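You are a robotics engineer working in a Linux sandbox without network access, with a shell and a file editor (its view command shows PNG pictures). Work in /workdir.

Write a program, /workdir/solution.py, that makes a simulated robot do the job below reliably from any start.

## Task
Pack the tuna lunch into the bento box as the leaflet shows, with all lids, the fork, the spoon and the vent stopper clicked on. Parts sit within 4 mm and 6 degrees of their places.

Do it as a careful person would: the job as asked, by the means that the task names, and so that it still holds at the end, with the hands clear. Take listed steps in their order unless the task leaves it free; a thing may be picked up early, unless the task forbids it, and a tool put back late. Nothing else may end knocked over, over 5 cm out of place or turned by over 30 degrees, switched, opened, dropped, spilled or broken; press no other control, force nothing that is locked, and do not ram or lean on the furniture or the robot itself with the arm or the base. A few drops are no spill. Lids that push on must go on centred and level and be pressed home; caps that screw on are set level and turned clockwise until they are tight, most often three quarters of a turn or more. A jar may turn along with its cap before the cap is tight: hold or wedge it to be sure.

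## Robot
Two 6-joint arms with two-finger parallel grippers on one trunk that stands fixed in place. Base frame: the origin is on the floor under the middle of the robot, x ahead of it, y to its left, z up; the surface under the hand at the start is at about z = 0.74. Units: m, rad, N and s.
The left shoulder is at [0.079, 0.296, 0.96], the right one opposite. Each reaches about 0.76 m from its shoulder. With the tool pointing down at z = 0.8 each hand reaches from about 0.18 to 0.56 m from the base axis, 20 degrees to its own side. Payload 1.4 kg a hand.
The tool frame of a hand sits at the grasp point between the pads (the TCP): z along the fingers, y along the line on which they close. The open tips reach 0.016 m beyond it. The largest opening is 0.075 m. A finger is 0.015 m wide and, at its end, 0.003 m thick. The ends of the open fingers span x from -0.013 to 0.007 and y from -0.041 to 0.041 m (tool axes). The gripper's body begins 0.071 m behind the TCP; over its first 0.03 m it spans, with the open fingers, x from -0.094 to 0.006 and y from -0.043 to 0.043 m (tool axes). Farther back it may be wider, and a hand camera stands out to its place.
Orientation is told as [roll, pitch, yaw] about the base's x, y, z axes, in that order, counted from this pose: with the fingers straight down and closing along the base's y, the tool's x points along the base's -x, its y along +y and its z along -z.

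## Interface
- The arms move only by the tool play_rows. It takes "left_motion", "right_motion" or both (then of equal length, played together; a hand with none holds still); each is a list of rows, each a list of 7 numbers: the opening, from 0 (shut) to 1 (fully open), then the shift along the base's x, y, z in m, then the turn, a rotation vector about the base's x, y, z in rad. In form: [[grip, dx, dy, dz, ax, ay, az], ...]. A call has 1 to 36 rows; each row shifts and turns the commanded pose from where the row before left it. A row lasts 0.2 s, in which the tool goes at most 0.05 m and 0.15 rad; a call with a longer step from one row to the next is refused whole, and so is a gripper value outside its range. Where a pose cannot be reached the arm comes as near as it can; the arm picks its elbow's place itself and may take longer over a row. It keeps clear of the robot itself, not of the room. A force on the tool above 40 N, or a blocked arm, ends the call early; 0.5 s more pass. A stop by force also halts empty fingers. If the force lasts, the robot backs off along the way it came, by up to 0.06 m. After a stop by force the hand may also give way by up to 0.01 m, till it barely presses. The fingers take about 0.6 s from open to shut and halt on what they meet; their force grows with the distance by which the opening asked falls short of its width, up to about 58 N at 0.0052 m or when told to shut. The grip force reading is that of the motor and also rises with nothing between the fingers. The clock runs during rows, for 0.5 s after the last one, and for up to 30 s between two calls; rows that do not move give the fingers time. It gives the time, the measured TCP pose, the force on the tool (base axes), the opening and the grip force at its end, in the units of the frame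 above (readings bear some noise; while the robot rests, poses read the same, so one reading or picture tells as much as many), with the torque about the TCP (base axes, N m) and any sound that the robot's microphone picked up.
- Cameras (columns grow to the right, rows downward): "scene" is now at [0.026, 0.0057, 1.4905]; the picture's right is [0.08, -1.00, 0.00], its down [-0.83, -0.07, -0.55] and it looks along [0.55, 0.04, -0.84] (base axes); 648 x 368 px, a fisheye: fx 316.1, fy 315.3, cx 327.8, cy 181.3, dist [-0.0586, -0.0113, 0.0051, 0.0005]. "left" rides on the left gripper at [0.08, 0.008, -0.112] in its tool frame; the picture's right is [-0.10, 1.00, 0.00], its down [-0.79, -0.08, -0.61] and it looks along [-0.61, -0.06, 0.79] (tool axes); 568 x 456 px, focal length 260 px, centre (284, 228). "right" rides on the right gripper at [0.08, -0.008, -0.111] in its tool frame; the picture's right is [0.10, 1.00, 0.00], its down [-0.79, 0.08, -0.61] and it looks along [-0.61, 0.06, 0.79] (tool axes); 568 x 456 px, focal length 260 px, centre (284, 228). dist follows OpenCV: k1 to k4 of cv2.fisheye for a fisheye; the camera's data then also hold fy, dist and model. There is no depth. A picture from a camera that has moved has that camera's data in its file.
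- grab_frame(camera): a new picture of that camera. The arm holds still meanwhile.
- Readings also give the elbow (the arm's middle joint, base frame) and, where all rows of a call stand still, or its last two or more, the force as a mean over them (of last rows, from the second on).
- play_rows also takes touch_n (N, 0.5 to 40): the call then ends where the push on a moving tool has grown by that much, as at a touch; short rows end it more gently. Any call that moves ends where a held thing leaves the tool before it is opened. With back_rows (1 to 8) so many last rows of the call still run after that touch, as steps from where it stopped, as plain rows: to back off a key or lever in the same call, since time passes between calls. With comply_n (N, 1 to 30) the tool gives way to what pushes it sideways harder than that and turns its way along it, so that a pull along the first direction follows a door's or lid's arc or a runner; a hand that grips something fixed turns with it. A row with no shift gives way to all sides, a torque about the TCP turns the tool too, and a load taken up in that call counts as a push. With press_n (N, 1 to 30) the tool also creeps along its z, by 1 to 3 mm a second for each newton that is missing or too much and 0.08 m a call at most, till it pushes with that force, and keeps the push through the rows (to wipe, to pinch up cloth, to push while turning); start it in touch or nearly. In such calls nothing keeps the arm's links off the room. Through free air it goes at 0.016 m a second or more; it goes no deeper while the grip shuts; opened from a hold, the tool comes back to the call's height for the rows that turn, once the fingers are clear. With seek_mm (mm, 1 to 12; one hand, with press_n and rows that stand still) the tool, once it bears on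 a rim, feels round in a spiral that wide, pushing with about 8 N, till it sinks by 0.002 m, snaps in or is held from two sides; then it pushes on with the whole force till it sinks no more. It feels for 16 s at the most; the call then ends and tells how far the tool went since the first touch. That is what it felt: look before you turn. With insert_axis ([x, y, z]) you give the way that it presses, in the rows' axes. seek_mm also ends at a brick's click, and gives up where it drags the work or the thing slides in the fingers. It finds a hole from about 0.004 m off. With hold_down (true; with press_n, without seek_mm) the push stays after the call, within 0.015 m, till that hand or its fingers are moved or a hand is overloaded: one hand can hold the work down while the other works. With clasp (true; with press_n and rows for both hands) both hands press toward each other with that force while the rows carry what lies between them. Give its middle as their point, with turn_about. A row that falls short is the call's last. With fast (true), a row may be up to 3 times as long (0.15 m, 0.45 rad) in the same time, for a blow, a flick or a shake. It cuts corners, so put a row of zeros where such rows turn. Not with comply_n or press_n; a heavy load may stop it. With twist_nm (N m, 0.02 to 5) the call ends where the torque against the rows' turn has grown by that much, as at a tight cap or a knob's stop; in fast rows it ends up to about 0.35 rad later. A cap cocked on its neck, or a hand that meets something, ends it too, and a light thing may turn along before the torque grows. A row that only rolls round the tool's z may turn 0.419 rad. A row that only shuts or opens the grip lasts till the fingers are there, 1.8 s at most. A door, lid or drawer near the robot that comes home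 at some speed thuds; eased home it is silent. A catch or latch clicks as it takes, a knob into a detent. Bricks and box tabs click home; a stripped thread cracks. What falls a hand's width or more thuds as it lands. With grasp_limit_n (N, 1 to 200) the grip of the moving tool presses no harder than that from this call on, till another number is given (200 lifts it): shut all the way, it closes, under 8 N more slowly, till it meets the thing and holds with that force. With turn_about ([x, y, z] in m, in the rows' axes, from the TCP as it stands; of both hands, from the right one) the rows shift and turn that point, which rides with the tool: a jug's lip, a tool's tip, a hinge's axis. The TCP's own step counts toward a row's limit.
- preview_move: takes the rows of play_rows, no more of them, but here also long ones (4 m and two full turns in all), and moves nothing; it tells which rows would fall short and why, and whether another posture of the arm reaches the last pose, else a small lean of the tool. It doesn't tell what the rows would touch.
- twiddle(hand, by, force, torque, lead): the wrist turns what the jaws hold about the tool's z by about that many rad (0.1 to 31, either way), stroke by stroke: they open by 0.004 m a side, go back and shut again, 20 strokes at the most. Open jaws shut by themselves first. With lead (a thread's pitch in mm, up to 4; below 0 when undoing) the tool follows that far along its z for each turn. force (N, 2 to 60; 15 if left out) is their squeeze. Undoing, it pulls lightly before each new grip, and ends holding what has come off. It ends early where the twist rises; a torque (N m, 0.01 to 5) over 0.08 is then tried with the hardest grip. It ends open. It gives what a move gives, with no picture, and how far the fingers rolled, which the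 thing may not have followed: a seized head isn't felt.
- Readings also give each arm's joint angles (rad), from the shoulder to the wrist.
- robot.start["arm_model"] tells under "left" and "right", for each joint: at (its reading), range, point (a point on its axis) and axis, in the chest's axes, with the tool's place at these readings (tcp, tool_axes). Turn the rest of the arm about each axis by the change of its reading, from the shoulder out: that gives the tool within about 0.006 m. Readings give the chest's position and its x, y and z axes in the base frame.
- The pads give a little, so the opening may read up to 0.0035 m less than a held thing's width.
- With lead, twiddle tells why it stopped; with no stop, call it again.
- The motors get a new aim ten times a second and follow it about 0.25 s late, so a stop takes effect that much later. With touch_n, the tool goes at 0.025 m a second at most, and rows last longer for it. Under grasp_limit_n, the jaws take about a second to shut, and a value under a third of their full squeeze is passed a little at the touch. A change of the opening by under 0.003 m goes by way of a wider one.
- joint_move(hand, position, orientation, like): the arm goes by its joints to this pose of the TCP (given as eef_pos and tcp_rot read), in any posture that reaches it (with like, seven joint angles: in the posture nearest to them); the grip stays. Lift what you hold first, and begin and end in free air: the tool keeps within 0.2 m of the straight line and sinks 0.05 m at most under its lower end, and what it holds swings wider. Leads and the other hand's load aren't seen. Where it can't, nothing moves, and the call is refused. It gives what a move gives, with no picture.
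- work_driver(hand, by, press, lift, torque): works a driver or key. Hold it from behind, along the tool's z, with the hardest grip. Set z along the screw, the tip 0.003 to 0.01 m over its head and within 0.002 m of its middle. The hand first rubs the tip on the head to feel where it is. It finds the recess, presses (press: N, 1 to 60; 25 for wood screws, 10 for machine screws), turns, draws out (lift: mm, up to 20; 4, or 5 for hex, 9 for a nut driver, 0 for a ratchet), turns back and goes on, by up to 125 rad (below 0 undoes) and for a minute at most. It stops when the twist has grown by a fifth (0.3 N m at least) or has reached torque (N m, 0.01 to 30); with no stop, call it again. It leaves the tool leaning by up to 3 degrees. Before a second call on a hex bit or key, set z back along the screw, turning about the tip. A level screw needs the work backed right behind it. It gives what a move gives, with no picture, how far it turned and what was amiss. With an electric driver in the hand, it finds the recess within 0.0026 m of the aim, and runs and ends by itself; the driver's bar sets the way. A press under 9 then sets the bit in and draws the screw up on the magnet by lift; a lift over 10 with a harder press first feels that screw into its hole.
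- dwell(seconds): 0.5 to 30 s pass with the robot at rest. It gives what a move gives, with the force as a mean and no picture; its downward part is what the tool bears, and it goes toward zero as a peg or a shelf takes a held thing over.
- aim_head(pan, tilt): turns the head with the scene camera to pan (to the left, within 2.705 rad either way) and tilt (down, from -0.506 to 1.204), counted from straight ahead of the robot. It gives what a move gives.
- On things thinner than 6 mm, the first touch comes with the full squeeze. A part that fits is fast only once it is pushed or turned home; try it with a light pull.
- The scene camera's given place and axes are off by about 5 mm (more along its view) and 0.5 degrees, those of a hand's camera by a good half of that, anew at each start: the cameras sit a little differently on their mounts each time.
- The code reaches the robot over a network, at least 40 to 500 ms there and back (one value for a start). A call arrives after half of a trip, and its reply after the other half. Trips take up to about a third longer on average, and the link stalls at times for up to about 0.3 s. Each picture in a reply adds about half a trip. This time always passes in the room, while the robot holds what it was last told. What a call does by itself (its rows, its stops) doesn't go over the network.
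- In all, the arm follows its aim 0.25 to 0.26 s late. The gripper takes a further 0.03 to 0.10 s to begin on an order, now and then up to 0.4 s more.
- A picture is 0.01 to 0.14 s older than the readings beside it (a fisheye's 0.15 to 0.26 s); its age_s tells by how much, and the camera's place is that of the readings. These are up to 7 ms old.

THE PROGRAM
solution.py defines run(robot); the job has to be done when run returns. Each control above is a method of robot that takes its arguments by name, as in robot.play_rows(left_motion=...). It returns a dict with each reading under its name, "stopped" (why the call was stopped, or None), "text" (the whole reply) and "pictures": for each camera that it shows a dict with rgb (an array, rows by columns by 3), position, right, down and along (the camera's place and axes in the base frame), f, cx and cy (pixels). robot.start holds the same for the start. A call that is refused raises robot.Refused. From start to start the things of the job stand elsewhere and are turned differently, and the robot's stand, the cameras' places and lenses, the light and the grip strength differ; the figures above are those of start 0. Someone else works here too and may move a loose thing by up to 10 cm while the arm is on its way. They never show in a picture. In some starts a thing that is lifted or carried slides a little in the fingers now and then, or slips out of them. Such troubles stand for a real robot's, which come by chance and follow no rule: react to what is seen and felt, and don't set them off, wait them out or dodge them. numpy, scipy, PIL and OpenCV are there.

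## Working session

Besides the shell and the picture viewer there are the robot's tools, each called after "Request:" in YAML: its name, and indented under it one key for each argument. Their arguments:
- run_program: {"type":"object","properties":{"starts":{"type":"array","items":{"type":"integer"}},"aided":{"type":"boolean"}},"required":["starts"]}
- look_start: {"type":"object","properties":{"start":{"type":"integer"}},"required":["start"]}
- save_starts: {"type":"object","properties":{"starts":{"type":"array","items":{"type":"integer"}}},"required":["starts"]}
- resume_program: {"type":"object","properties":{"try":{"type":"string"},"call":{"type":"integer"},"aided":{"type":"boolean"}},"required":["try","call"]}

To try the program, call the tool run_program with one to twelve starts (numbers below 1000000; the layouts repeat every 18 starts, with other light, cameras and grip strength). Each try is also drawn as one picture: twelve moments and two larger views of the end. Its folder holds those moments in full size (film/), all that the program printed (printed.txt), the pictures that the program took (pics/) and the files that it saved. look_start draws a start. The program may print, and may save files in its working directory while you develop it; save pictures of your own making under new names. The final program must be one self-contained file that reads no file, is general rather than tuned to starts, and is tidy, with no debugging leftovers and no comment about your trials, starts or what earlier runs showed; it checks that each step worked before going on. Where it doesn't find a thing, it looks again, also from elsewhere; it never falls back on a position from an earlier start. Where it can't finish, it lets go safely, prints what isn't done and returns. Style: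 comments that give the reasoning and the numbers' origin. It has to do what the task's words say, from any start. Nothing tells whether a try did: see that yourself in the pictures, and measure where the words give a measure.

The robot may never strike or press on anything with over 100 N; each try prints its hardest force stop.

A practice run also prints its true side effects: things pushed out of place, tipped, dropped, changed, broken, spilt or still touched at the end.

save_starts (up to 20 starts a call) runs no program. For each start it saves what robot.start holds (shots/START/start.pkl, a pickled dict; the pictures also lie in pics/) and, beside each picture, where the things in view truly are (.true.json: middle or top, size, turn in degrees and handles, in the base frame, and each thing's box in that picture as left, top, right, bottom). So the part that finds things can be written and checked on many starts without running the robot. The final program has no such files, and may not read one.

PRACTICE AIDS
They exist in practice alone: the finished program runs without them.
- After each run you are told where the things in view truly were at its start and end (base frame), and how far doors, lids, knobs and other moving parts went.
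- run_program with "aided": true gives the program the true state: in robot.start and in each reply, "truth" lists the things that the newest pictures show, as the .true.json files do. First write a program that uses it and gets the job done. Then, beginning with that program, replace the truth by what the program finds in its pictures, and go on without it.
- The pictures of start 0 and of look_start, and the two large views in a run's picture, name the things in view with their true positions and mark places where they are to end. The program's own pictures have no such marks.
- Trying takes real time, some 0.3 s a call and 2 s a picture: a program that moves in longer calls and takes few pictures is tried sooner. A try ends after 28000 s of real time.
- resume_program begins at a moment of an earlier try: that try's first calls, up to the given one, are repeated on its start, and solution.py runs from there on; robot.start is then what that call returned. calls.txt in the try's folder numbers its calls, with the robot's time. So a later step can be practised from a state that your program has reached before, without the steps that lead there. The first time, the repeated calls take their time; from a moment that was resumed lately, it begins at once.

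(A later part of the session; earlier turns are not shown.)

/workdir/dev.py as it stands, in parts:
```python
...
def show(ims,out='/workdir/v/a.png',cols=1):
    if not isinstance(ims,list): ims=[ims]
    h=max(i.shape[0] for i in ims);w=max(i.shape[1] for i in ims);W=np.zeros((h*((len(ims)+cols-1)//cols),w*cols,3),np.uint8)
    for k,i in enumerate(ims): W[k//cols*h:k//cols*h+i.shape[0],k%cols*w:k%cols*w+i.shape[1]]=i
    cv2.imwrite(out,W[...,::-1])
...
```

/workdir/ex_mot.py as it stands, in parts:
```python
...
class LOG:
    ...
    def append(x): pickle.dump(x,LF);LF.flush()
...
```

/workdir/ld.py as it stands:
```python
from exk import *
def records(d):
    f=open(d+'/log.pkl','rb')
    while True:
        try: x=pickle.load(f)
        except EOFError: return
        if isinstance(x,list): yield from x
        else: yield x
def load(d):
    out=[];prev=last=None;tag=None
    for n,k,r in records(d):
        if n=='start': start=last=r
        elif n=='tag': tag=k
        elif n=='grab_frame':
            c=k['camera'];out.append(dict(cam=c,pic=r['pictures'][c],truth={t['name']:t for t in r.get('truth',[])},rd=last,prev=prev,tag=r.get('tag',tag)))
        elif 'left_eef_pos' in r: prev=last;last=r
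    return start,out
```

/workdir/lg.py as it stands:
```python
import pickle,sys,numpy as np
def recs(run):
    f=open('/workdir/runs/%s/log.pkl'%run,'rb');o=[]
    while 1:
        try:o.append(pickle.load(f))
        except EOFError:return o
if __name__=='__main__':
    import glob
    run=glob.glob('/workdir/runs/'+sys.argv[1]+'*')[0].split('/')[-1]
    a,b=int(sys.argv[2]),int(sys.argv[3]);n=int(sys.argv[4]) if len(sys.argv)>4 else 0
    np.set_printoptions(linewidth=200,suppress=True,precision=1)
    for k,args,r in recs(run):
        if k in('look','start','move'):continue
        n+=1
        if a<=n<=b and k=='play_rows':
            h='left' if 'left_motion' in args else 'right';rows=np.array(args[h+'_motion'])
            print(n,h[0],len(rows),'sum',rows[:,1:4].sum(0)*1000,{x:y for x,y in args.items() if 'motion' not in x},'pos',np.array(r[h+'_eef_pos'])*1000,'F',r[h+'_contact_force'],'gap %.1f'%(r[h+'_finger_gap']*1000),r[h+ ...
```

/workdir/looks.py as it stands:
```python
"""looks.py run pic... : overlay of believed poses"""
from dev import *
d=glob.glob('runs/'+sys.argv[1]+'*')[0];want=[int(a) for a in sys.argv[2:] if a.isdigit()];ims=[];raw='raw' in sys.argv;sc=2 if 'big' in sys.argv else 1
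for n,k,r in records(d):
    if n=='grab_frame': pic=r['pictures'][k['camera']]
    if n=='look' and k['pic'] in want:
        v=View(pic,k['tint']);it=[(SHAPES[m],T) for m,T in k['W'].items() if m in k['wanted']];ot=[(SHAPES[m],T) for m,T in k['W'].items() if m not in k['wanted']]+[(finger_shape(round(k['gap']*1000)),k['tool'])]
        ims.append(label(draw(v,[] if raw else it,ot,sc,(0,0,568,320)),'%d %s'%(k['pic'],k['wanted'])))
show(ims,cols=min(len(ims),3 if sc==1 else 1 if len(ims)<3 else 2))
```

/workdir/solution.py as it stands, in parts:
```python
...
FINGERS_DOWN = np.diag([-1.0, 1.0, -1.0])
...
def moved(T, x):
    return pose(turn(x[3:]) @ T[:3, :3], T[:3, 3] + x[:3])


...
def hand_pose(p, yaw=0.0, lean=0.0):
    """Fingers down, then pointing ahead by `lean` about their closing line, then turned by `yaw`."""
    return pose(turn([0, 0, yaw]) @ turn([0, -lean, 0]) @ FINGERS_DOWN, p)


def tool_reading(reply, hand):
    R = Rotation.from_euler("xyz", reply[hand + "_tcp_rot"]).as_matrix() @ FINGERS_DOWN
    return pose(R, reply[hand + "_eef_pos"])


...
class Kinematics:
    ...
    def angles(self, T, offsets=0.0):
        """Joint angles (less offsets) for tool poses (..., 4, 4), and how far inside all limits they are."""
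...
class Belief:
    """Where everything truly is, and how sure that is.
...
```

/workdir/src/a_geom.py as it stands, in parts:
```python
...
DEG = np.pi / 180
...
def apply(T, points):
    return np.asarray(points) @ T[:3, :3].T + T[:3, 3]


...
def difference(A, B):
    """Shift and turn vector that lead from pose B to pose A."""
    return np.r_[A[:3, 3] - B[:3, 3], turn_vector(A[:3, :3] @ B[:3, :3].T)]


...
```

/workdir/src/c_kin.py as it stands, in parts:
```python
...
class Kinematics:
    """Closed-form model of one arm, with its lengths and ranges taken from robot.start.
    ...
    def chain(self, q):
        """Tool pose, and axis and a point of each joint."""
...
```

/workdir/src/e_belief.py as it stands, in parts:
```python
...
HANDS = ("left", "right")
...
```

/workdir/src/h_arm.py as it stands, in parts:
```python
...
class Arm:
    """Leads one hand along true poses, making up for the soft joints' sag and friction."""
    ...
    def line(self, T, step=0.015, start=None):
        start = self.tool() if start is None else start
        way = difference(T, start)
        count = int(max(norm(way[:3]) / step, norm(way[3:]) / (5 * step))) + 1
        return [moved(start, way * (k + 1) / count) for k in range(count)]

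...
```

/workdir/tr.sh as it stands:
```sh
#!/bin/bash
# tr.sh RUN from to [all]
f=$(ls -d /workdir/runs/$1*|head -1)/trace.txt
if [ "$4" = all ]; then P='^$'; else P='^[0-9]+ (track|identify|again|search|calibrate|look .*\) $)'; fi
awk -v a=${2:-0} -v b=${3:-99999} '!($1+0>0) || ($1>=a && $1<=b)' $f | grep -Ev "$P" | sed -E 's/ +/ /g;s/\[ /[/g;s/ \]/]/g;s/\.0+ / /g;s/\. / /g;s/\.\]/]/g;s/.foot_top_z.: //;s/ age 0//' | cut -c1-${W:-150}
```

```bash
cd /workdir; grep -h " reply" runs/009_start{3,6,11}/trace.txt | cut -c1-220; cat > t41.py <<'E'
from dev import *
from lg import recs
import sys
R=recs(sys.argv[1]);a,b=int(sys.argv[2]),int(sys.argv[3]);prev={}
for n,k,r in R:
    if n=='move':
        p=prev.get(k['hand']);prev[k['hand']]=k
        if a<=k['call']<=b and p: print(k['call'],k['hand'][0],'dcmd',(k['cmd']-p['cmd'])/DEG,'dq',(k['got']-p['got'])/DEG,'lag',(k['cmd']-k['got'])/DEG,'' if k['free'] else 'C', np.round(k['got']/DEG) if k['call']==a else '')
E
python t41.py 009_start6 79 111 | sed -E 's/ +/ /g'
```

```text
57 reply left stopped in row 23 (left hand): the held thing left the tool; the commanded pose is now the measured one
147 reply right stopped in row 3 (right hand): the arm was blocked; the commanded pose is now the measured one
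168 reply left stopped in row 3 (left hand): the arm was blocked (hand on something outside); the commanded pose is now the measured one
366 reply right heard: snap
120 reply right heard: snap
79 r dcmd [-0.23 2.95 3.57 -6.63 0.08 0.36] dq [-0.13 2.21 3.78 -6.73 0.08 0.13] lag [-0.15 0.77 -1.13 0.45 0.39 0.3 ] [ 59. 57. 47. 70. 7. -51.]
81 r dcmd [-0.18 1.07 -0.79 0.24 0.2 0.03] dq [-0.1 1. -0.36 -0.22 0.25 0.18] lag [-0.23 0.85 -1.56 0.91 0.33 0.14] 
82 r dcmd [-0.05 0.41 -0.29 -0.19 -0.14 -0.24] dq [-0.07 0.6 -0.39 0.02 -0.11 -0.04] lag [-0.21 0.66 -1.47 0.69 0.3 -0.06] 
83 r dcmd [ 0.02 0.16 0.64 -0.66 0.02 -0.16] dq [-0.01 0.02 0.62 -0.8 0.02 0.01] lag [-0.18 0.8 -1.45 0.83 0.3 -0.23] 
84 r dcmd [ 0.03 0.66 0.43 -1.03 -0.02 -0.14] dq [ 0. 0.58 -0.45 0.28 0.03 -0.33] lag [-0.15 0.88 -0.57 -0.48 0.26 -0.04] C 
85 r dcmd [-0.01 -1.73 -1.74 3.13 -0.04 0.15] dq [-0. -0.2 -1.27 2.01 0.06 -0.07] lag [-0.15 -0.65 -1.04 0.64 0.15 0.18] 
87 r dcmd [ 0.07 0.07 1.47 -2.1 0.07 0.21] dq [ 0.04 -0.14 0.46 -1.24 0.08 0.32] lag [-0.12 -0.44 -0.03 -0.23 0.14 0.07] 
88 r dcmd [ 0.22 0.95 1.22 -1.64 -0.01 -0.22] dq [ 0.23 0.12 1.02 -1.11 -0.05 0.05] lag [-0.13 0.4 0.18 -0.76 0.18 -0.2 ] C 
89 r dcmd [ 0.01 -1.51 -2.13 3.29 0.06 -0.16] dq [-0.06 -0.51 -0.74 1.93 0.02 -0.25] lag [-0.06 -0.61 -1.21 0.6 0.22 -0.11] 
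91 r dcmd [-0.19 0.97 -0.6 -0.52 0.26 -0.02] dq [-0.18 0.14 -0.68 -0.31 0.28 -0.07] lag [-0.07 0.22 -1.13 0.4 0.2 -0.05] 
92 r dcmd [ 0.03 1.03 -0.04 -0.42 -0.24 0.02] dq [ 0.01 0.75 -0.41 -0.29 -0.1 0.12] lag [-0.05 0.5 -0.76 0.26 0.06 -0.16] 
93 r dcmd [ 0.02 0.7 0.9 -1.2 -0.09 -0.15] dq [ 0.07 0.6 -0.29 -0.21 -0.07 -0.23] lag [-0.1 0.6 0.42 -0.73 0.04 -0.07] C 
94 r dcmd [ 0.05 -1.96 -0.98 2.87 0.03 0.2 ] dq [-0.06 -0.05 -0.31 1.8 0.1 -0.06] lag [ 0. -1.3 -0.25 0.35 -0.04 0.19] 
96 r dcmd [ 0.07 0.23 1.85 -3.21 0.04 0.38] dq [ 0.04 -0.31 0.92 -2.14 -0.03 0.23] lag [ 0.03 -0.76 0.68 -0.73 0.03 0.34] C 
97 r dcmd [ 0.01 -1.23 -1.95 3.2 0.07 -0.18] dq [-0. -1.02 -0.75 2.34 0.09 -0.02] lag [ 0.05 -0.97 -0.53 0.13 0.01 0.19] 
99 r dcmd [-0.32 0.22 0.81 -0.98 0.11 -0.15] dq [-0.17 -0.03 0.12 -0.57 -0.01 -0.05] lag [-0.1 -0.72 0.15 -0.28 0.13 0.09] 
100 r dcmd [-0.08 0.85 0.64 -0.7 0.12 -0.13] dq [-0.06 0.01 1.73 -1.54 0.01 0.03] lag [-0.12 0.12 -0.94 0.56 0.25 -0.07] 
101 r dcmd [ 0.01 0.67 -0.8 0.37 0.05 -0.17] dq [-0.06 0.78 -1.46 0.93 0.05 -0.03] lag [-0.04 0.01 -0.28 0. 0.24 -0.21] 
102 r dcmd [ 0.11 0.57 1.46 -1.92 0.01 -0.09] dq [ 0.14 0.02 1.23 -1.36 0.05 -0.3 ] lag [-0.07 0.56 -0.05 -0.56 0.2 0. ] C 
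103 r dcmd [ 0.32 -1.52 -2.13 3.25 -0.08 0.4 ] dq [ 0.18 -0.01 -1.6 2.45 0. 0.07] lag [ 0.07 -0.96 -0.58 0.23 0.11 0.33] 
105 r dcmd [ 0.02 0.48 -0.1 -0.91 -0.13 0.31] dq [ 0.06 -0.14 0.32 -1.11 -0.06 0.58] lag [ 0.03 -0.34 -0.99 0.43 0.05 0.06] 
106 r dcmd [ 0.1 1.05 -0.59 -0.15 -0. -0.32] dq [ 0.12 0.17 -0.69 -0.1 0.02 -0.2 ] lag [ 0.01 0.53 -0.89 0.38 0.02 -0.06] 
107 r dcmd [-0.04 1.03 1.07 -1.08 -0.04 -0.01] dq [ 0.04 0.66 0.52 -0.46 -0.09 0. ] lag [-0.07 0.9 -0.33 -0.24 0.08 -0.08] C 
108 r dcmd [-0.17 -2.13 -0.93 2.72 0.05 -0.15] dq [-0.1 -0.27 -0.18 1.85 -0.06 0.08] lag [-0.15 -0.96 -1.08 0.63 0.19 -0.31] 
110 r dcmd [-0.18 -0.48 1.97 -2.45 0.17 -0.05] dq [-0.16 -0.72 1.18 -1.94 0.15 -0.1 ] lag [-0.16 -0.73 -0.3 0.11 0.21 -0.25] 
111 r dcmd [-0. 0.98 0.91 -1.29 0.02 -0.03] dq [-0.02 0.03 1.11 -1.3 0.02 0. ] lag [-0.14 0.22 -0.49 0.12 0.22 -0.28] C 
```

```bash
cd /workdir; cat > t42.py <<'E'
from dev import *
from lg import recs
import sys
R=recs(sys.argv[1]);a,b=int(sys.argv[2]),int(sys.argv[3]);prev={};st=R[0][2];K={h:Kinematics(st,h) for h in HANDS}
for n,k,r in R:
    if n=='play_rows': rep=r
    if n=='move' and a<=k['call']<=b:
        h=k['hand'];T,ax,pt=K[h].chain(k['got']);F=np.array(rep[h+'_contact_force']);M=np.array(rep[h+'_torque'])
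        tau=-(np.cross(ax,T[:3,3]-pt)@F+ax@M);j=np.array(rep[h+'_joint angles'])[[0,1,3,4,5,6]]
        print(k['call'],'lag',(k['cmd']-k['got'])/DEG,'tau/K',tau/Arm.STIFFNESS/DEG,'j-q',(np.abs(j)-np.abs(k['got']))[1:4]/DEG,'' if k['free'] else 'C')
E
python t42.py 009_start6 79 103 | sed -E 's/ +/ /g'; grep -n "" runs/009_start6/calls.txt | sed -n 80,84p | cut -c1-300
```

```text
79 lag [-0.15 0.77 -1.13 0.45 0.39 0.3 ] tau/K [ 0.03 -0.06 0. 0.21 0.43 0.03] j-q [ 0.1 13.66 -13.61] 
81 lag [-0.23 0.85 -1.56 0.91 0.33 0.14] tau/K [-0.31 -0.08 0.15 1.56 -0.61 0.11] j-q [ 0.02 13.73 -13.73] 
82 lag [-0.21 0.66 -1.47 0.69 0.3 -0.06] tau/K [-0.47 -0.67 -0.93 -4.69 -1.32 -1.11] j-q [ 0.11 13.6 -13.64] 
83 lag [-0.18 0.8 -1.45 0.83 0.3 -0.23] tau/K [-0.08 0.12 0.32 2.08 -0.03 0.4 ] j-q [ -0.02 13.67 -13.76] 
84 lag [-0.15 0.88 -0.57 -0.48 0.26 -0.04] tau/K [ -0.26 -1.12 -2.68 -17.03 -0.67 -2.39] j-q [ 0.09 13.72 -13.69] C
85 lag [-0.15 -0.65 -1.04 0.64 0.15 0.18] tau/K [-0.12 0. 0.64 5.43 -0.25 0.8 ] j-q [ 0. 13.84 -13.81] 
87 lag [-0.12 -0.44 -0.03 -0.23 0.14 0.07] tau/K [-0. -0.32 -0.22 -0.37 -0.2 -0.07] j-q [ -0.03 13.84 -13.78] 
88 lag [-0.13 0.4 0.18 -0.76 0.18 -0.2 ] tau/K [-0.3 1.78 3.04 17.39 0.04 2.67] j-q [ 0.02 13.85 -13.76] C
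89 lag [-0.06 -0.61 -1.21 0.6 0.22 -0.11] tau/K [-0.15 -0.6 -0.23 0.8 -0.27 0.19] j-q [ 0.02 13.67 -13.69] 
91 lag [-0.07 0.22 -1.13 0.4 0.2 -0.05] tau/K [ 0.16 -0.4 -0.37 -1.5 0.46 -0.43] j-q [ -0.01 13.84 -13.77] 
92 lag [-0.05 0.5 -0.76 0.26 0.06 -0.16] tau/K [-0.22 -0.05 -0.17 -1.29 -0.45 -0.09] j-q [ -0.07 13.85 -13.83] 
93 lag [-0.1 0.6 0.42 -0.73 0.04 -0.07] tau/K [0.27 1.13 1.14 4.89 0.72 0.92] j-q [ 0.01 13.73 -13.79] C
94 lag [ 0. -1.3 -0.25 0.35 -0.04 0.19] tau/K [ 0.03 -0.29 0.43 4.96 0.11 0.97] j-q [ 0.01 13.87 -13.81] 
96 lag [ 0.03 -0.76 0.68 -0.73 0.03 0.34] tau/K [0.02 0.3 0.6 3.86 0.08 0.62] j-q [ -0.02 13.87 -13.74] C
97 lag [ 0.05 -0.97 -0.53 0.13 0.01 0.19] tau/K [ 0.12 -0.83 -0.31 1.12 0.27 0.51] j-q [ 0.02 13.81 -13.79] 
99 lag [-0.1 -0.72 0.15 -0.28 0.13 0.09] tau/K [-0.24 -0.15 0.41 4.11 -0.56 0.45] j-q [ 0.06 13.75 -13.74] 
100 lag [-0.12 0.12 -0.94 0.56 0.25 -0.07] tau/K [-0.39 0.15 0.43 2.85 -0.9 -0.03] j-q [ -0.07 13.73 -13.8 ] 
101 lag [-0.04 0.01 -0.28 0. 0.24 -0.21] tau/K [-0.29 -0.36 0.15 2.8 -0.55 -0.1 ] j-q [ -0.05 13.81 -13.81] 
102 lag [-0.07 0.56 -0.05 -0.56 0.2 0. ] tau/K [-0.13 0.74 0.34 -0.27 0.01 -0.13] j-q [ -0.07 13.73 -13.76] C
103 lag [ 0.07 -0.96 -0.58 0.23 0.11 0.33] tau/K [-0.06 -0.66 -0.33 0.21 -0.04 0.08] j-q [ -0.06 13.85 -13.93] 
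80:80 171.9 s grab_frame
81:81 173.3 s play_rows
82:82 174.3 s play_rows
83:83 175.3 s play_rows
84:84 176.5 s play_rows
```

```bash
cd /workdir; cat > t43.py <<'E'
from dev import *
from lg import recs
rows=[]
for run,hand,last in [('009_start4','right',999),('009_start4','left',425),('009_start6','left',999),('009_start6','right',999),('009_start11','left',999),('009_start11','right',999),('009_start3','right',145)]:
    R=recs(run);st=R[0][2];K=Kinematics(st,hand);m=[k for n,k,r in R if n=='move' and k['hand']==hand and k['call']<last];X=[]
    for a,b in zip(m,m[1:]):
        if b['free'] and not b['push']:
            q=b['got'];T,ax,pt=K.chain(q);lev=np.cross(ax,apply(T,[-0.03,0,-0.13])-pt)[:,2]
            X.append((b['cmd']-q,q-a['got'],b['cmd']-a['cmd'],lev,q))
    E,D,C,L,Q=map(np.array,zip(*X));res=np.zeros_like(E);co=[]
    for j in range(6):
        s=np.clip(D[:,j]/(0.15*DEG),-1,1);A=np.c_[np.ones(len(E)),s,L[:,j]*(0<j<5)];x=np.linalg.lstsq(A,E[:,j],rcond=1e-4)[0];res[:,j]=E[:,j]-A@x;co.append(x/DEG)
    co=np.array(co);print(run,hand,len(E),'F',co[:,1],'b',co[:,0],'lev',co[1:5,2],'rms',res.std(0)/DEG,'corr',np.corrcoef(res[:,1:4].T)[[0,0,1],[1,2,2]])
    for r,q,c in zip(res,Q,C):
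        T,ax,pt=K.chain(q);J=np.r_[np.cross(ax,T[:3,3]-pt).T,ax.T];rows.append((q[2]/DEG,*(r[1:4]/DEG),*(c[1:4]/DEG)))
rows=np.array(rows)
for lo,hi in((0,40),(40,55),(55,70),(70,90),(90,110),(110,160)):
    k=(rows[:,0]>lo)&(rows[:,0]<=hi)
    if k.sum()>4:
        w,v=np.linalg.eigh(np.cov(rows[k,1:4].T));print(lo,hi,k.sum(),np.sqrt(w),v[:,2],v[:,1])
E
python t43.py | sed -E 's/ +/ /g'
```

```text
009_start4 right 97 F [0.09 0.22 0.1 0.16 0.16 0.09] b [ 0.04 0.35 -0.13 -0.2 -0.06 -0.02] lev [ 0.89 -1.36 8.7 9.63] rms [0.15 0.4 0.54 0.38 0.2 0.2 ] corr [-0.63 0.41 -0.86]
009_start4 left 103 F [0.1 0.24 0.1 0.18 0.1 0.07] b [-0.05 0.12 0.09 -0.09 0.07 -0.14] lev [ 0.86 -0.85 -1.27 2.63] rms [0.21 0.41 0.61 0.41 0.17 0.24] corr [-0.74 0.46 -0.85]
009_start6 left 27 F [0.08 0.19 0.17 0.15 0.15 0.14] b [-0.02 -0.62 0.58 -0.04 -0.05 -0.07] lev [-1.47 2.47 2.84 -2.1 ] rms [0.12 0.18 0.25 0.23 0.18 0.16] corr [-0.61 0.31 -0.73]
009_start6 right 29 F [0.09 0.52 0.01 0.09 0.12 0.13] b [-0.06 0.19 8. 0.31 0.07 -0. ] lev [ 0.76 34.84 -23.78 -11.82] rms [0.08 0.4 0.56 0.32 0.13 0.19] corr [-0.5 0.48 -0.84]
009_start11 left 30 F [0.01 0.27 0.02 0.12 0.05 0.05] b [ 0.09 0.34 2.16 -0.17 -0.11 -0.09] lev [ 1.03 8.13 -2.52 -0.44] rms [0.13 0.4 0.32 0.32 0.18 0.18] corr [-0.6 0.19 -0.64]
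009_start11 right 60 F [ 0.06 -0.2 0.09 0.38 0.28 0.12] b [-0.08 -0.97 -3.32 0.39 -0.65 -0.09] lev [ -4.7 -12.76 -21.65 -9.97] rms [0.31 1.13 0.8 1.32 0.88 0.25] corr [0.17 0.56 0.14]
009_start3 right 40 F [ 0.05 0.31 0.03 -0.02 0.07 0.08] b [ 0.14 0.76 3.86 -0.05 0.04 0.25] lev [ 1.66 15.52 -3.18 -32.05] rms [0.13 0.53 0.67 0.48 0.24 0.15] corr [-0.6 0.64 -0.71]
0 40 70 [0.28 0.46 1.32] [-0.43 0.77 -0.47] [0.82 0.55 0.16]
40 55 64 [0.25 0.39 0.62] [-0.65 0.61 -0.46] [ 0.75 0.62 -0.22]
55 70 73 [0.46 0.69 1.28] [-0.51 -0.18 -0.84] [-0.77 -0.35 0.54]
70 90 74 [0.24 0.31 0.5 ] [-0.47 0.8 -0.38] [ 0.68 0.05 -0.74]
90 110 79 [0.14 0.28 0.43] [-0.65 0.7 -0.31] [ 0.64 0.29 -0.71]
110 160 26 [0.13 0.31 0.35] [ 0.73 -0.57 0.38] [-0.65 -0.38 0.66]
```

```bash
cd /workdir; cat > exp1.py <<'E'
import pickle
def run(robot):
    B=Belief(robot.start);h='left';K=B.kinematics[h];out=[];rng=np.random.default_rng(1)
    T=hand_pose((0.53,0.25,0.93),0.0,0.15)
    def rec(tag,r): out.append((tag,T.copy(),K.angles(T)[0],np.array(r[h+'_joint angles']),tool_reading(r,h),r['time_s']))
    def jm(tag):
        rec(tag,robot.joint_move(hand=h,position=list(map(float,T[:3,3])),orientation=list(map(float,Rotation.from_matrix(T[:3,:3]@FINGERS_DOWN).as_euler('xyz')))))
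    def step(tag,d,rest=1,n=1):
        nonlocal T
        d=np.array(d,float);T=moved(T,d);rec(tag,robot.play_rows(left_motion=[[1.0,*map(float,d/n)]]*n+[[1.0,0,0,0,0,0,0]]*rest))
    jm('jm0');step('rest',[0]*6,5)
    for s in (1,-1):
        for k in range(20): step('x',[s*4e-4,0,0,0,0,0])
    for s in (-1,1):
        for k in range(20): step('z',[0,0,s*8e-4,0,0,0])
    for k in range(16): step('p',[0,0,0,0,2e-3*(1 if k<8 else -1),0])
    for k in range(30): step('r',rng.normal(size=6)*[.002,0,.003,0,.004,0])
    for k in range(10): step('r5',rng.normal(size=6)*[.002,0,.003,0,.004,0],1,5);step('rest',[0]*6,5)
    for k in range(16): T=moved(T,rng.normal(size=6)*[.002,0,.003,0,.004,0]);jm('jm')
    pickle.dump(out,open('out.pkl','wb'))
E
cat src/[a-e]*.py exp1.py > solution.py
```

```text
(no output)
```

Request:
run_program:
  starts: [6]
  aided: true

```text
start 6: the program ran to its end; ended at 177 s after 164 calls; force stops 0; side effects: none; picture: runs/010_start6/film.png
truly, at the start (base frame, m): bento box middle [0.302, 0.051, 0.771], turned -69.0 degrees; long divider middle [0.346, 0.3, 0.776], turned -1.0 degrees; short divider middle [0.488, 0.442, 0.776], turned -91.0 degrees; ice pack middle [0.496, -0.083, 0.754], turned 83.0 degrees; tuna salad tub middle [0.49, -0.196, 0.766], turned -166.0 degrees; cracker pack middle [0.369, -0.144, 0.772], turned 77.0 degrees; mayonnaise pot middle [0.366, -0.285, 0.77], turned -167.0 degrees; celery pot middle [0.542, -0.335, 0.765], turned -179.0 degrees; onion pot middle [0.321, -0.21, 0.77], turned 81.0 degrees; salad tub lid middle [0.419, -0.41, 0.754], turned 37.0 degrees; mayonnaise pot lid middle [0.267, -0.329, 0.755], turned -52.0 degrees; celery pot lid middle [0.283, -0.48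, 0.745], turned -67.0 degrees; onion pot lid middle [0.215, -0.183, 0.755], turned -161.0 degrees; bento lid middle [0.276, 0.493, 0.767], turned 101.0 degrees; lunch fork middle [0.27, 0.252, 0.762], turned -1.0 degrees; lunch spoon middle [0.42, 0.25, 0.762], turned -1.0 degrees
truly, at the end (base frame, m): bento box middle [0.302, 0.051, 0.771], turned -69.0 degrees; long divider middle [0.346, 0.3, 0.776], turned -1.0 degrees; short divider middle [0.488, 0.442, 0.776], turned -91.0 degrees; ice pack middle [0.496, -0.083, 0.754], turned 83.0 degrees; tuna salad tub middle [0.49, -0.196, 0.766], turned -166.0 degrees; cracker pack middle [0.369, -0.144, 0.772], turned 77.0 degrees; mayonnaise pot middle [0.366, -0.285, 0.77], turned -167.0 degrees; celery pot middle [0.542, -0.335, 0.765], turned -179.0 degrees; onion pot middle [0.321, -0.21, 0.77], turned 81.0 degrees; salad tub lid middle [0.419, -0.41, 0.754], turned 37.0 degrees; mayonnaise pot lid middle [0.267, -0.329, 0.755], turned -52.0 degrees; celery pot lid middle [0.283, -0.48, 0.745], turned -67.0 degrees; onion pot lid middle [0.215, -0.183, 0.755], turned -161.0 degrees; bento lid middle [0.276, 0.493, 0.767], turned 101.0 degrees; lunch fork middle [0.27, 0.252, 0.762], turned -1.0 degrees; lunch spoon middle [0.42, 0.25, 0.762], turned -1.0 degrees
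```

```bash
cd /workdir; cat > t44.py <<'E'
from dev import *
O=pickle.load(open('runs/010_start6/out.pkl','rb'))
from lg import recs
K=Kinematics(recs('009_start6')[0][2],'left')
Q=np.array([o[2] for o in O]);J=np.array([o[3][[0,1,3,4,5,6]] for o in O]);G=np.array([K.angles(o[4])[0] for o in O]);J+=np.median(G-J,0)
print(Q[0]/DEG,[ (o[0],round(o[5]-p[5],1)) for p,o in zip(O,O[1:])][-3:])
im=np.full((900,1500,3),255,np.uint8)
def plot(y,row,sc,col):
    p=np.c_[np.arange(len(y))*9+10,row*150+75-(y)*sc].astype(np.int32);cv2.polylines(im,[p],False,col,1,cv2.LINE_AA)
    for a in p: cv2.circle(im,tuple(a),2,col,-1)
    cv2.line(im,(0,row*150+75),(1500,row*150+75),(200,200,200))
for j in (1,2,3):
    plot((Q[:,j]-J[:,j])/DEG,j-1,50,(255,0,0));plot((Q[:,j]-Q[0,j])/DEG,j-1,12,(0,0,255))
E=np.array([difference(o[1],o[4]) for o in O])
plot(E[:,0]*1000,3,25,(255,0,0));plot(E[:,2]*1000,4,12,(255,0,0));plot(E[:,4]/DEG,5,60,(255,0,0))
for i,(p,o) in enumerate(zip(O,O[1:])):
    if p[0]!=o[0] and o[0]!='rest' and p[0]!='rest': cv2.line(im,(i*9+14,0),(i*9+14,900),(150,150,150));cv2.putText(im,o[0],(i*9+18,14),0,.5,(0,0,0))
show(im)
E
python t44.py
```

```text
[-5.85 54.78 20.98 95.69  0.87 -5.78] [('jm', 0.8), ('jm', 0.8), ('jm', 0.8)]
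```

View /workdir/v/a.png

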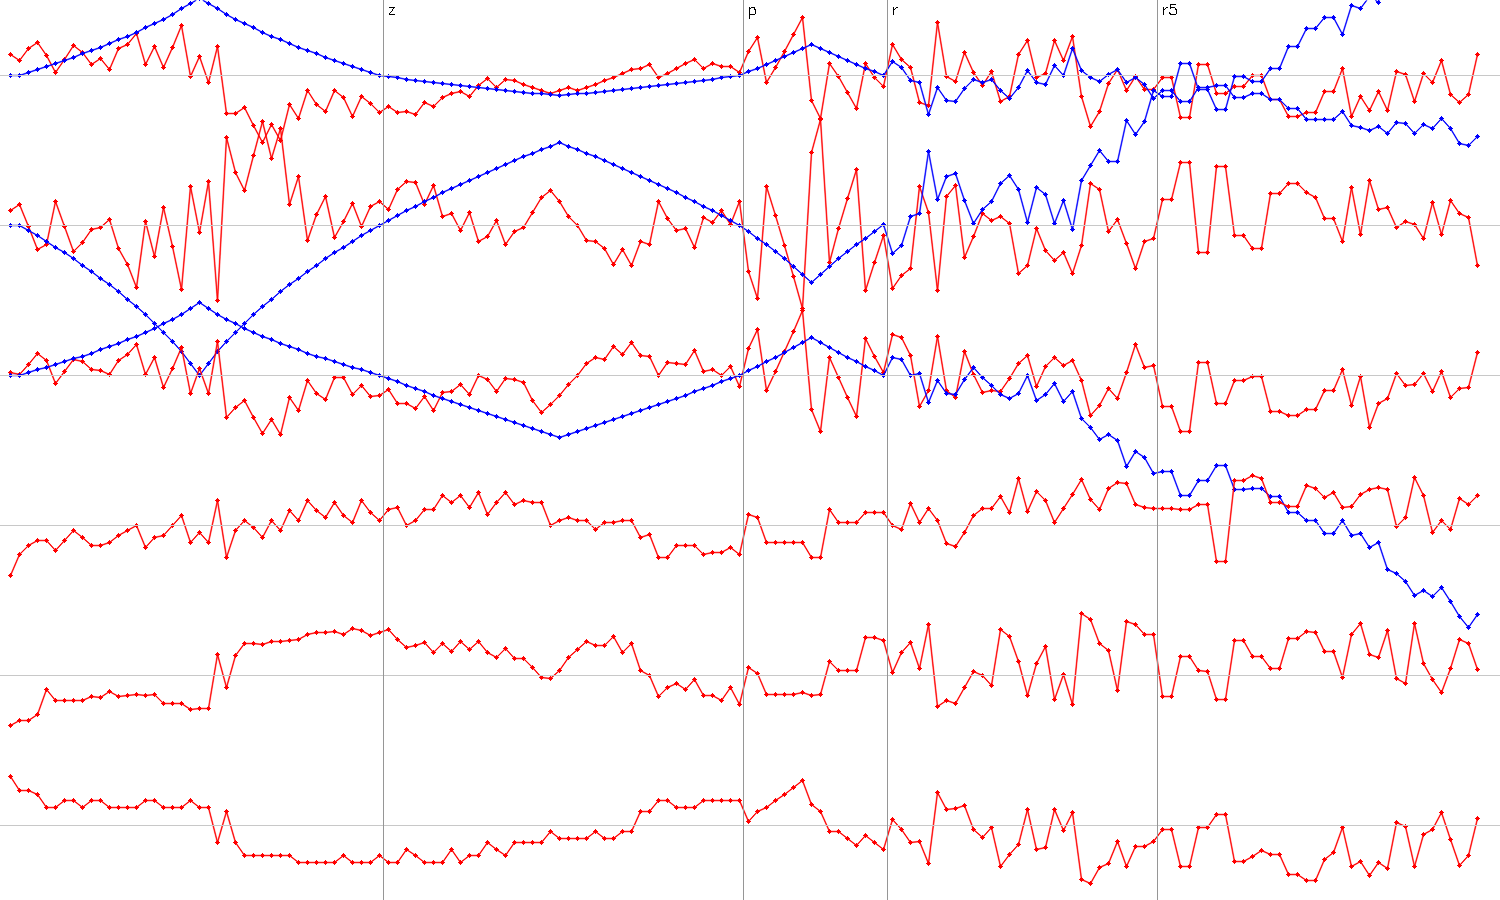

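```bash
cd /workdir; cat > exp1.py <<'E'
import pickle
def run(robot):
    B=Belief(robot.start);h='left';K=B.kinematics[h];out=[];rng=np.random.default_rng(1)
    T=hand_pose((0.52,0.25,0.90),0.0,0.2)
    def rec(tag,r): out.append((tag,T.copy(),K.angles(T)[0],np.array(r[h+'_joint angles']),tool_reading(r,h),r['time_s']))
    def jm(tag):
        rec(tag,robot.joint_move(hand=h,position=list(map(float,T[:3,3])),orientation=list(map(float,Rotation.from_matrix(T[:3,:3]@FINGERS_DOWN).as_euler('xyz')))))
    def step(tag,d,amp):
        nonlocal T
        A=T;T=moved(T,np.array(d,float));q=K.angles(T)[0];P=[A]+[K.chain(q+np.r_[0,0,0,0,0,a*amp*DEG])[0] for a in (1,-1,1,0)]
        rec(tag,robot.play_rows(left_motion=[[1.0,*map(float,difference(b,a))] for a,b in zip(P,P[1:])]))
    jm('jm0')
    for amp in (0,0.7,1.5):
        for s in (1,-1):
            for k in range(10): step('x%g'%amp,[s*4e-4,0,0,0,0,0],amp)
        for k in range(12): step('p',[0,0,0,0,2e-3*(1 if k<6 else -1),0],amp)
        for s in (-1,1):
            for k in range(10): step('z',np.r_[0,0,s*3e-3,0,0,0]+rng.normal(size=6)*[.0005,0,0,0,.002,0],amp)
    pickle.dump(out,open('out.pkl','wb'))
E
cat src/[a-e]*.py exp1.py > solution.py; sed -i "s/010_start6/011_start6/" t44.py
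```

```text
(no output)
```

Request:
run_program:
  starts: [6]
  aided: true

```text
start 6: the program ran to its end; ended at 219 s after 157 calls; force stops 0; side effects: none; picture: runs/011_start6/film.png
truly, at the start (base frame, m): bento box middle [0.302, 0.051, 0.771], turned -69.0 degrees; long divider middle [0.346, 0.3, 0.776], turned -1.0 degrees; short divider middle [0.488, 0.442, 0.776], turned -91.0 degrees; ice pack middle [0.496, -0.083, 0.754], turned 83.0 degrees; tuna salad tub middle [0.49, -0.196, 0.766], turned -166.0 degrees; cracker pack middle [0.369, -0.144, 0.772], turned 77.0 degrees; mayonnaise pot middle [0.366, -0.285, 0.77], turned -167.0 degrees; celery pot middle [0.542, -0.335, 0.765], turned -179.0 degrees; onion pot middle [0.321, -0.21, 0.77], turned 81.0 degrees; salad tub lid middle [0.419, -0.41, 0.754], turned 37.0 degrees; mayonnaise pot lid middle [0.267, -0.329, 0.755], turned -52.0 degrees; celery pot lid middle [0.283, -0.48, 0.745], turned -67.0 degrees; onion pot lid middle [0.215, -0.183, 0.755], turned -161.0 degrees; bento lid middle [0.276, 0.493, 0.767], turned 101.0 degrees; lunch fork middle [0.27, 0.252, 0.762], turned -1.0 degrees; lunch spoon middle [0.42, 0.25, 0.762], turned -1.0 degrees
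truly, at the end (base frame, m): bento box middle [0.302, 0.051, 0.771], turned -69.0 degrees; long divider middle [0.346, 0.3, 0.776], turned -1.0 degrees; short divider middle [0.488, 0.442, 0.776], turned -91.0 degrees; ice pack middle [0.496, -0.083, 0.754], turned 83.0 degrees; tuna salad tub middle [0.49, -0.196, 0.766], turned -166.0 degrees; cracker pack middle [0.369, -0.144, 0.772], turned 77.0 degrees; mayonnaise pot middle [0.366, -0.285, 0.77], turned -167.0 degrees; celery pot middle [0.542, -0.335, 0.765], turned -179.0 degrees; onion pot middle [0.321, -0.21, 0.77], turned 81.0 degrees; salad tub lid middle [0.419, -0.41, 0.754], turned 37.0 degrees; mayonnaise pot lid middle [0.267, -0.329, 0.755], turned -52.0 degrees; celery pot lid middle [0.283, -0.48, 0.745], turned -67.0 degrees; onion pot lid middle [0.215, -0.183, 0.755], turned -161.0 degrees; bento lid middle [0.276, 0.493, 0.767], turned 101.0 degrees; lunch fork middle [0.27, 0.252, 0.762], turned -1.0 degrees; lunch spoon middle [0.42, 0.25, 0.762], turned -1.0 degrees
```

```bash
cd /workdir; python t44.py
```

```text
[-6.08 44.75 45.96 77.9   1.21 -5.96] [('z', 1.4), ('z', 1.4), ('z', 1.3)]
```

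View /workdir/v/a.png

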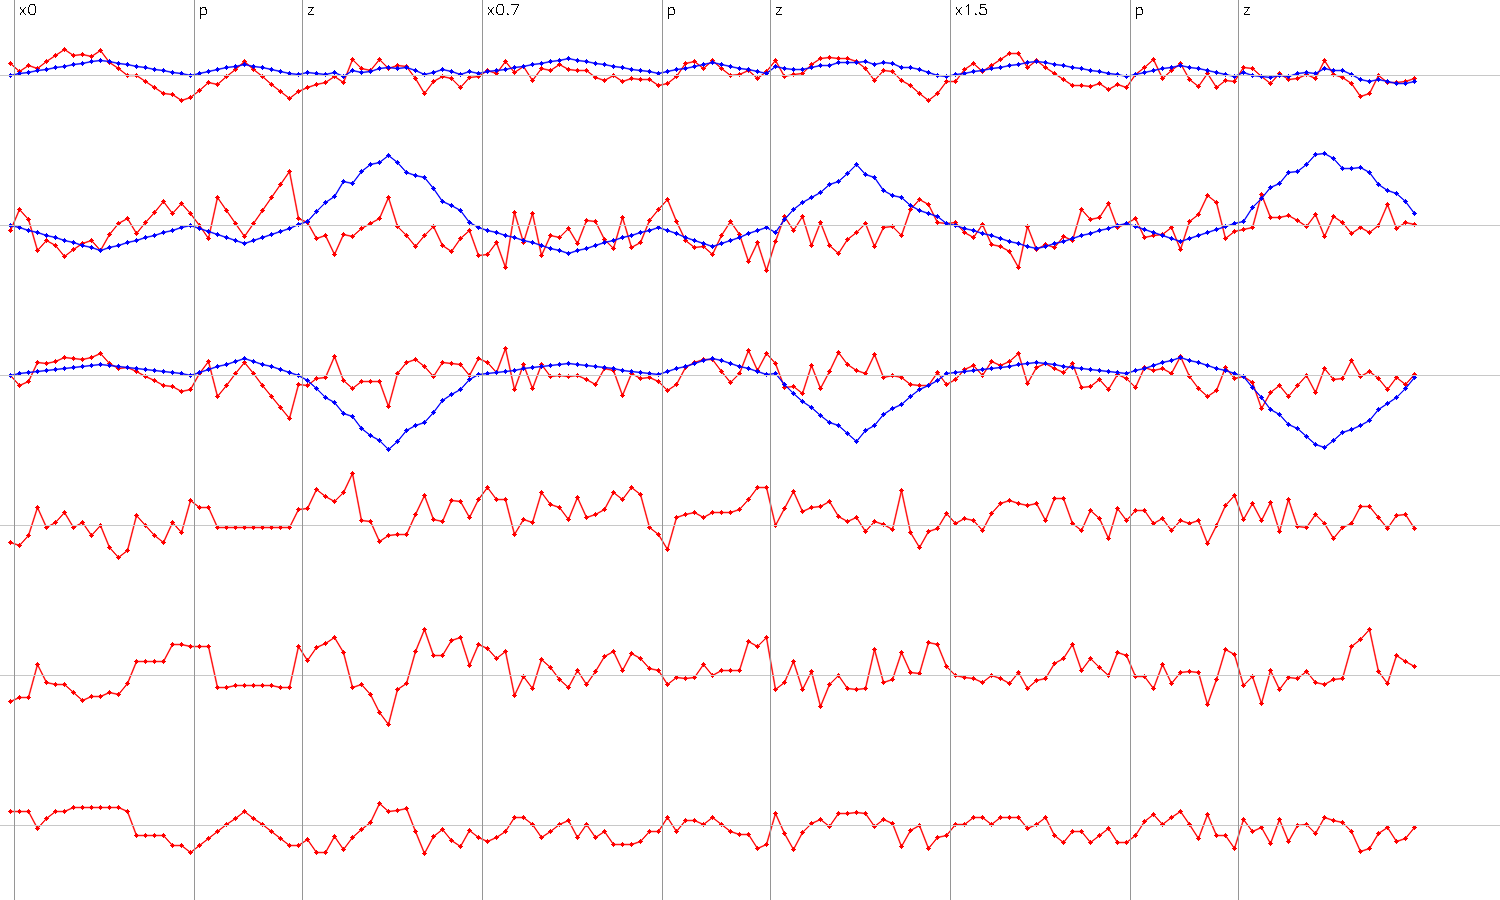

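```bash
cd /workdir; ./tr.sh 009_start3 385 410 all | cut -c1-100; ./tr.sh 009_start6 78 90 all | cut -c1-100; python looks.py 009_start6 19 20 big
```

```text
385 track box 0.323 1.877 1.330
385 again box 0.324 1.884
385 track crackers 0.646 0.308 1.511
385 look right pic 85 (box crackers) 
385 aimed True [4.9 -7.4 79.6 0.4 -0.4 0.1]
387 track box 0.414 1.226 0.620
387 track crackers 0.405 0.308 0.503
387 look right pic 86 (box crackers) 
387 aimed True [-1 -1.8 21.1 0.2 -0.4 -0.2]
388 creep [-0.9 0.4 16.7 -0 0 0.2]
389 creep [-1.4 0.8 15.2 0.2 0.1 0.2]
390 creep [-0.9 1.7 12.8 0.3 0.3 -0.2]
391 probe 10 [-0.7 1.1 8.6 0 0.1 -0.1] [0.6 0.9 1.2]
393 track box 0.429 1.129 1.640
393 track crackers 0.409 0.308 0.628
393 look right pic 87 (box crackers) 
393 aimed True [3.2 -1.3 20.1 -0.4 -0.5 -0.1]
394 creep [1.5 -0.6 19.8 -0.2 -0.1 0]
395 creep [-0.2 1 15 0.2 0.1 -0]
396 creep [-1.1 1.6 11.7 0.8 0.3 -0.1]
397 probe 10 [-1.7 1.8 9.2 0.5 0.2 0.1] [-4.5 -3.3 -0.1]
399 track box 0.369 1.187 1.716
399 again box 0.352 1.194
399 track crackers 0.418 0.308 0.246
399 look right pic 88 (box crackers) 
399 aimed True [1.6 -3.3 21.9 -0.6 -0.4 0]
400 creep [-0.8 0.5 20.8 -0.1 0.3 0]
401 creep [0.8 0.6 16.3 -0.1 -0.2 0.1]
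402 creep [-0 1.5 10.8 -0.1 -0.2 -0.1]
403 probe 10 [0.3 2.1 8.1 0.1 0 -0.1] [-13.2 -7.4 1.1]
405 track box 0.420 1.096 0.979
405 track crackers 0.417 0.308 0.264
405 look right pic 89 (box crackers) 
405 aimed True [1.7 -1.8 18.1 -0.4 -0.3 -0.1]
406 creep [-1.7 -1.3 16.5 0.3 0.1 -0]
407 creep [-3.9 1.2 15.9 0.2 0.6 0.4]
408 probe 10 [-2.2 2 8.3 0.7 0.4 -0.1] [-2.7 -1.5 1.8]
410 track box 0.414 1.320 0.587
410 track crackers 0.460 0.308 0.291
410 look right pic 90 (box crackers) 
410 aimed True [2.7 -1.1 23.5 0.3 -0.3 -0.2]
78 track box 0.465 1.946 2.464
78 track ice pack 0.717 0.346 0.620
78 look right pic 18 (box ice pack) 
78 aimed True [0.5 -1.6 71.3 -0.3 -0.3 0.4]
80 track box 0.439 1.712 0.723
80 track ice pack 0.720 0.364 0.632
80 look right pic 19 (box ice pack) 
80 aimed True [-1.2 1.5 37.7 0.5 0.2 0.1]
81 creep [-0.5 -0.6 30.8 0.1 0.1 -0.1]
82 creep [0.1 0 27.6 -0.1 -0.1 -0.1]
83 creep [0.1 0.1 24.8 0 0.1 -0.1]
84 probe 22.500 [0.3 -0.2 22 -0.2 -0.2 0.2] [-7.6 -10.5 1.3]
86 track box 0.458 1.486 0.976
86 track ice pack 0.723 0.367 0.495
86 look right pic 20 (box ice pack) 
86 aimed True [1.3 0.5 29 -0.6 -0.4 0.1]
87 creep [0.2 1.4 27.9 0.1 0.1 -0.2]
88 probe 22.500 [-0.2 -0.3 22.7 0.1 0.1 -0.1] [6.3 11.1 0.4]
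90 track box 0.441 1.538 0.768
90 track ice pack 0.715 0.367 0.414
90 look right pic 21 (box ice pack) 
90 aimed True [0.9 -0.3 30.2 -0.3 -0.3 0.1]
```

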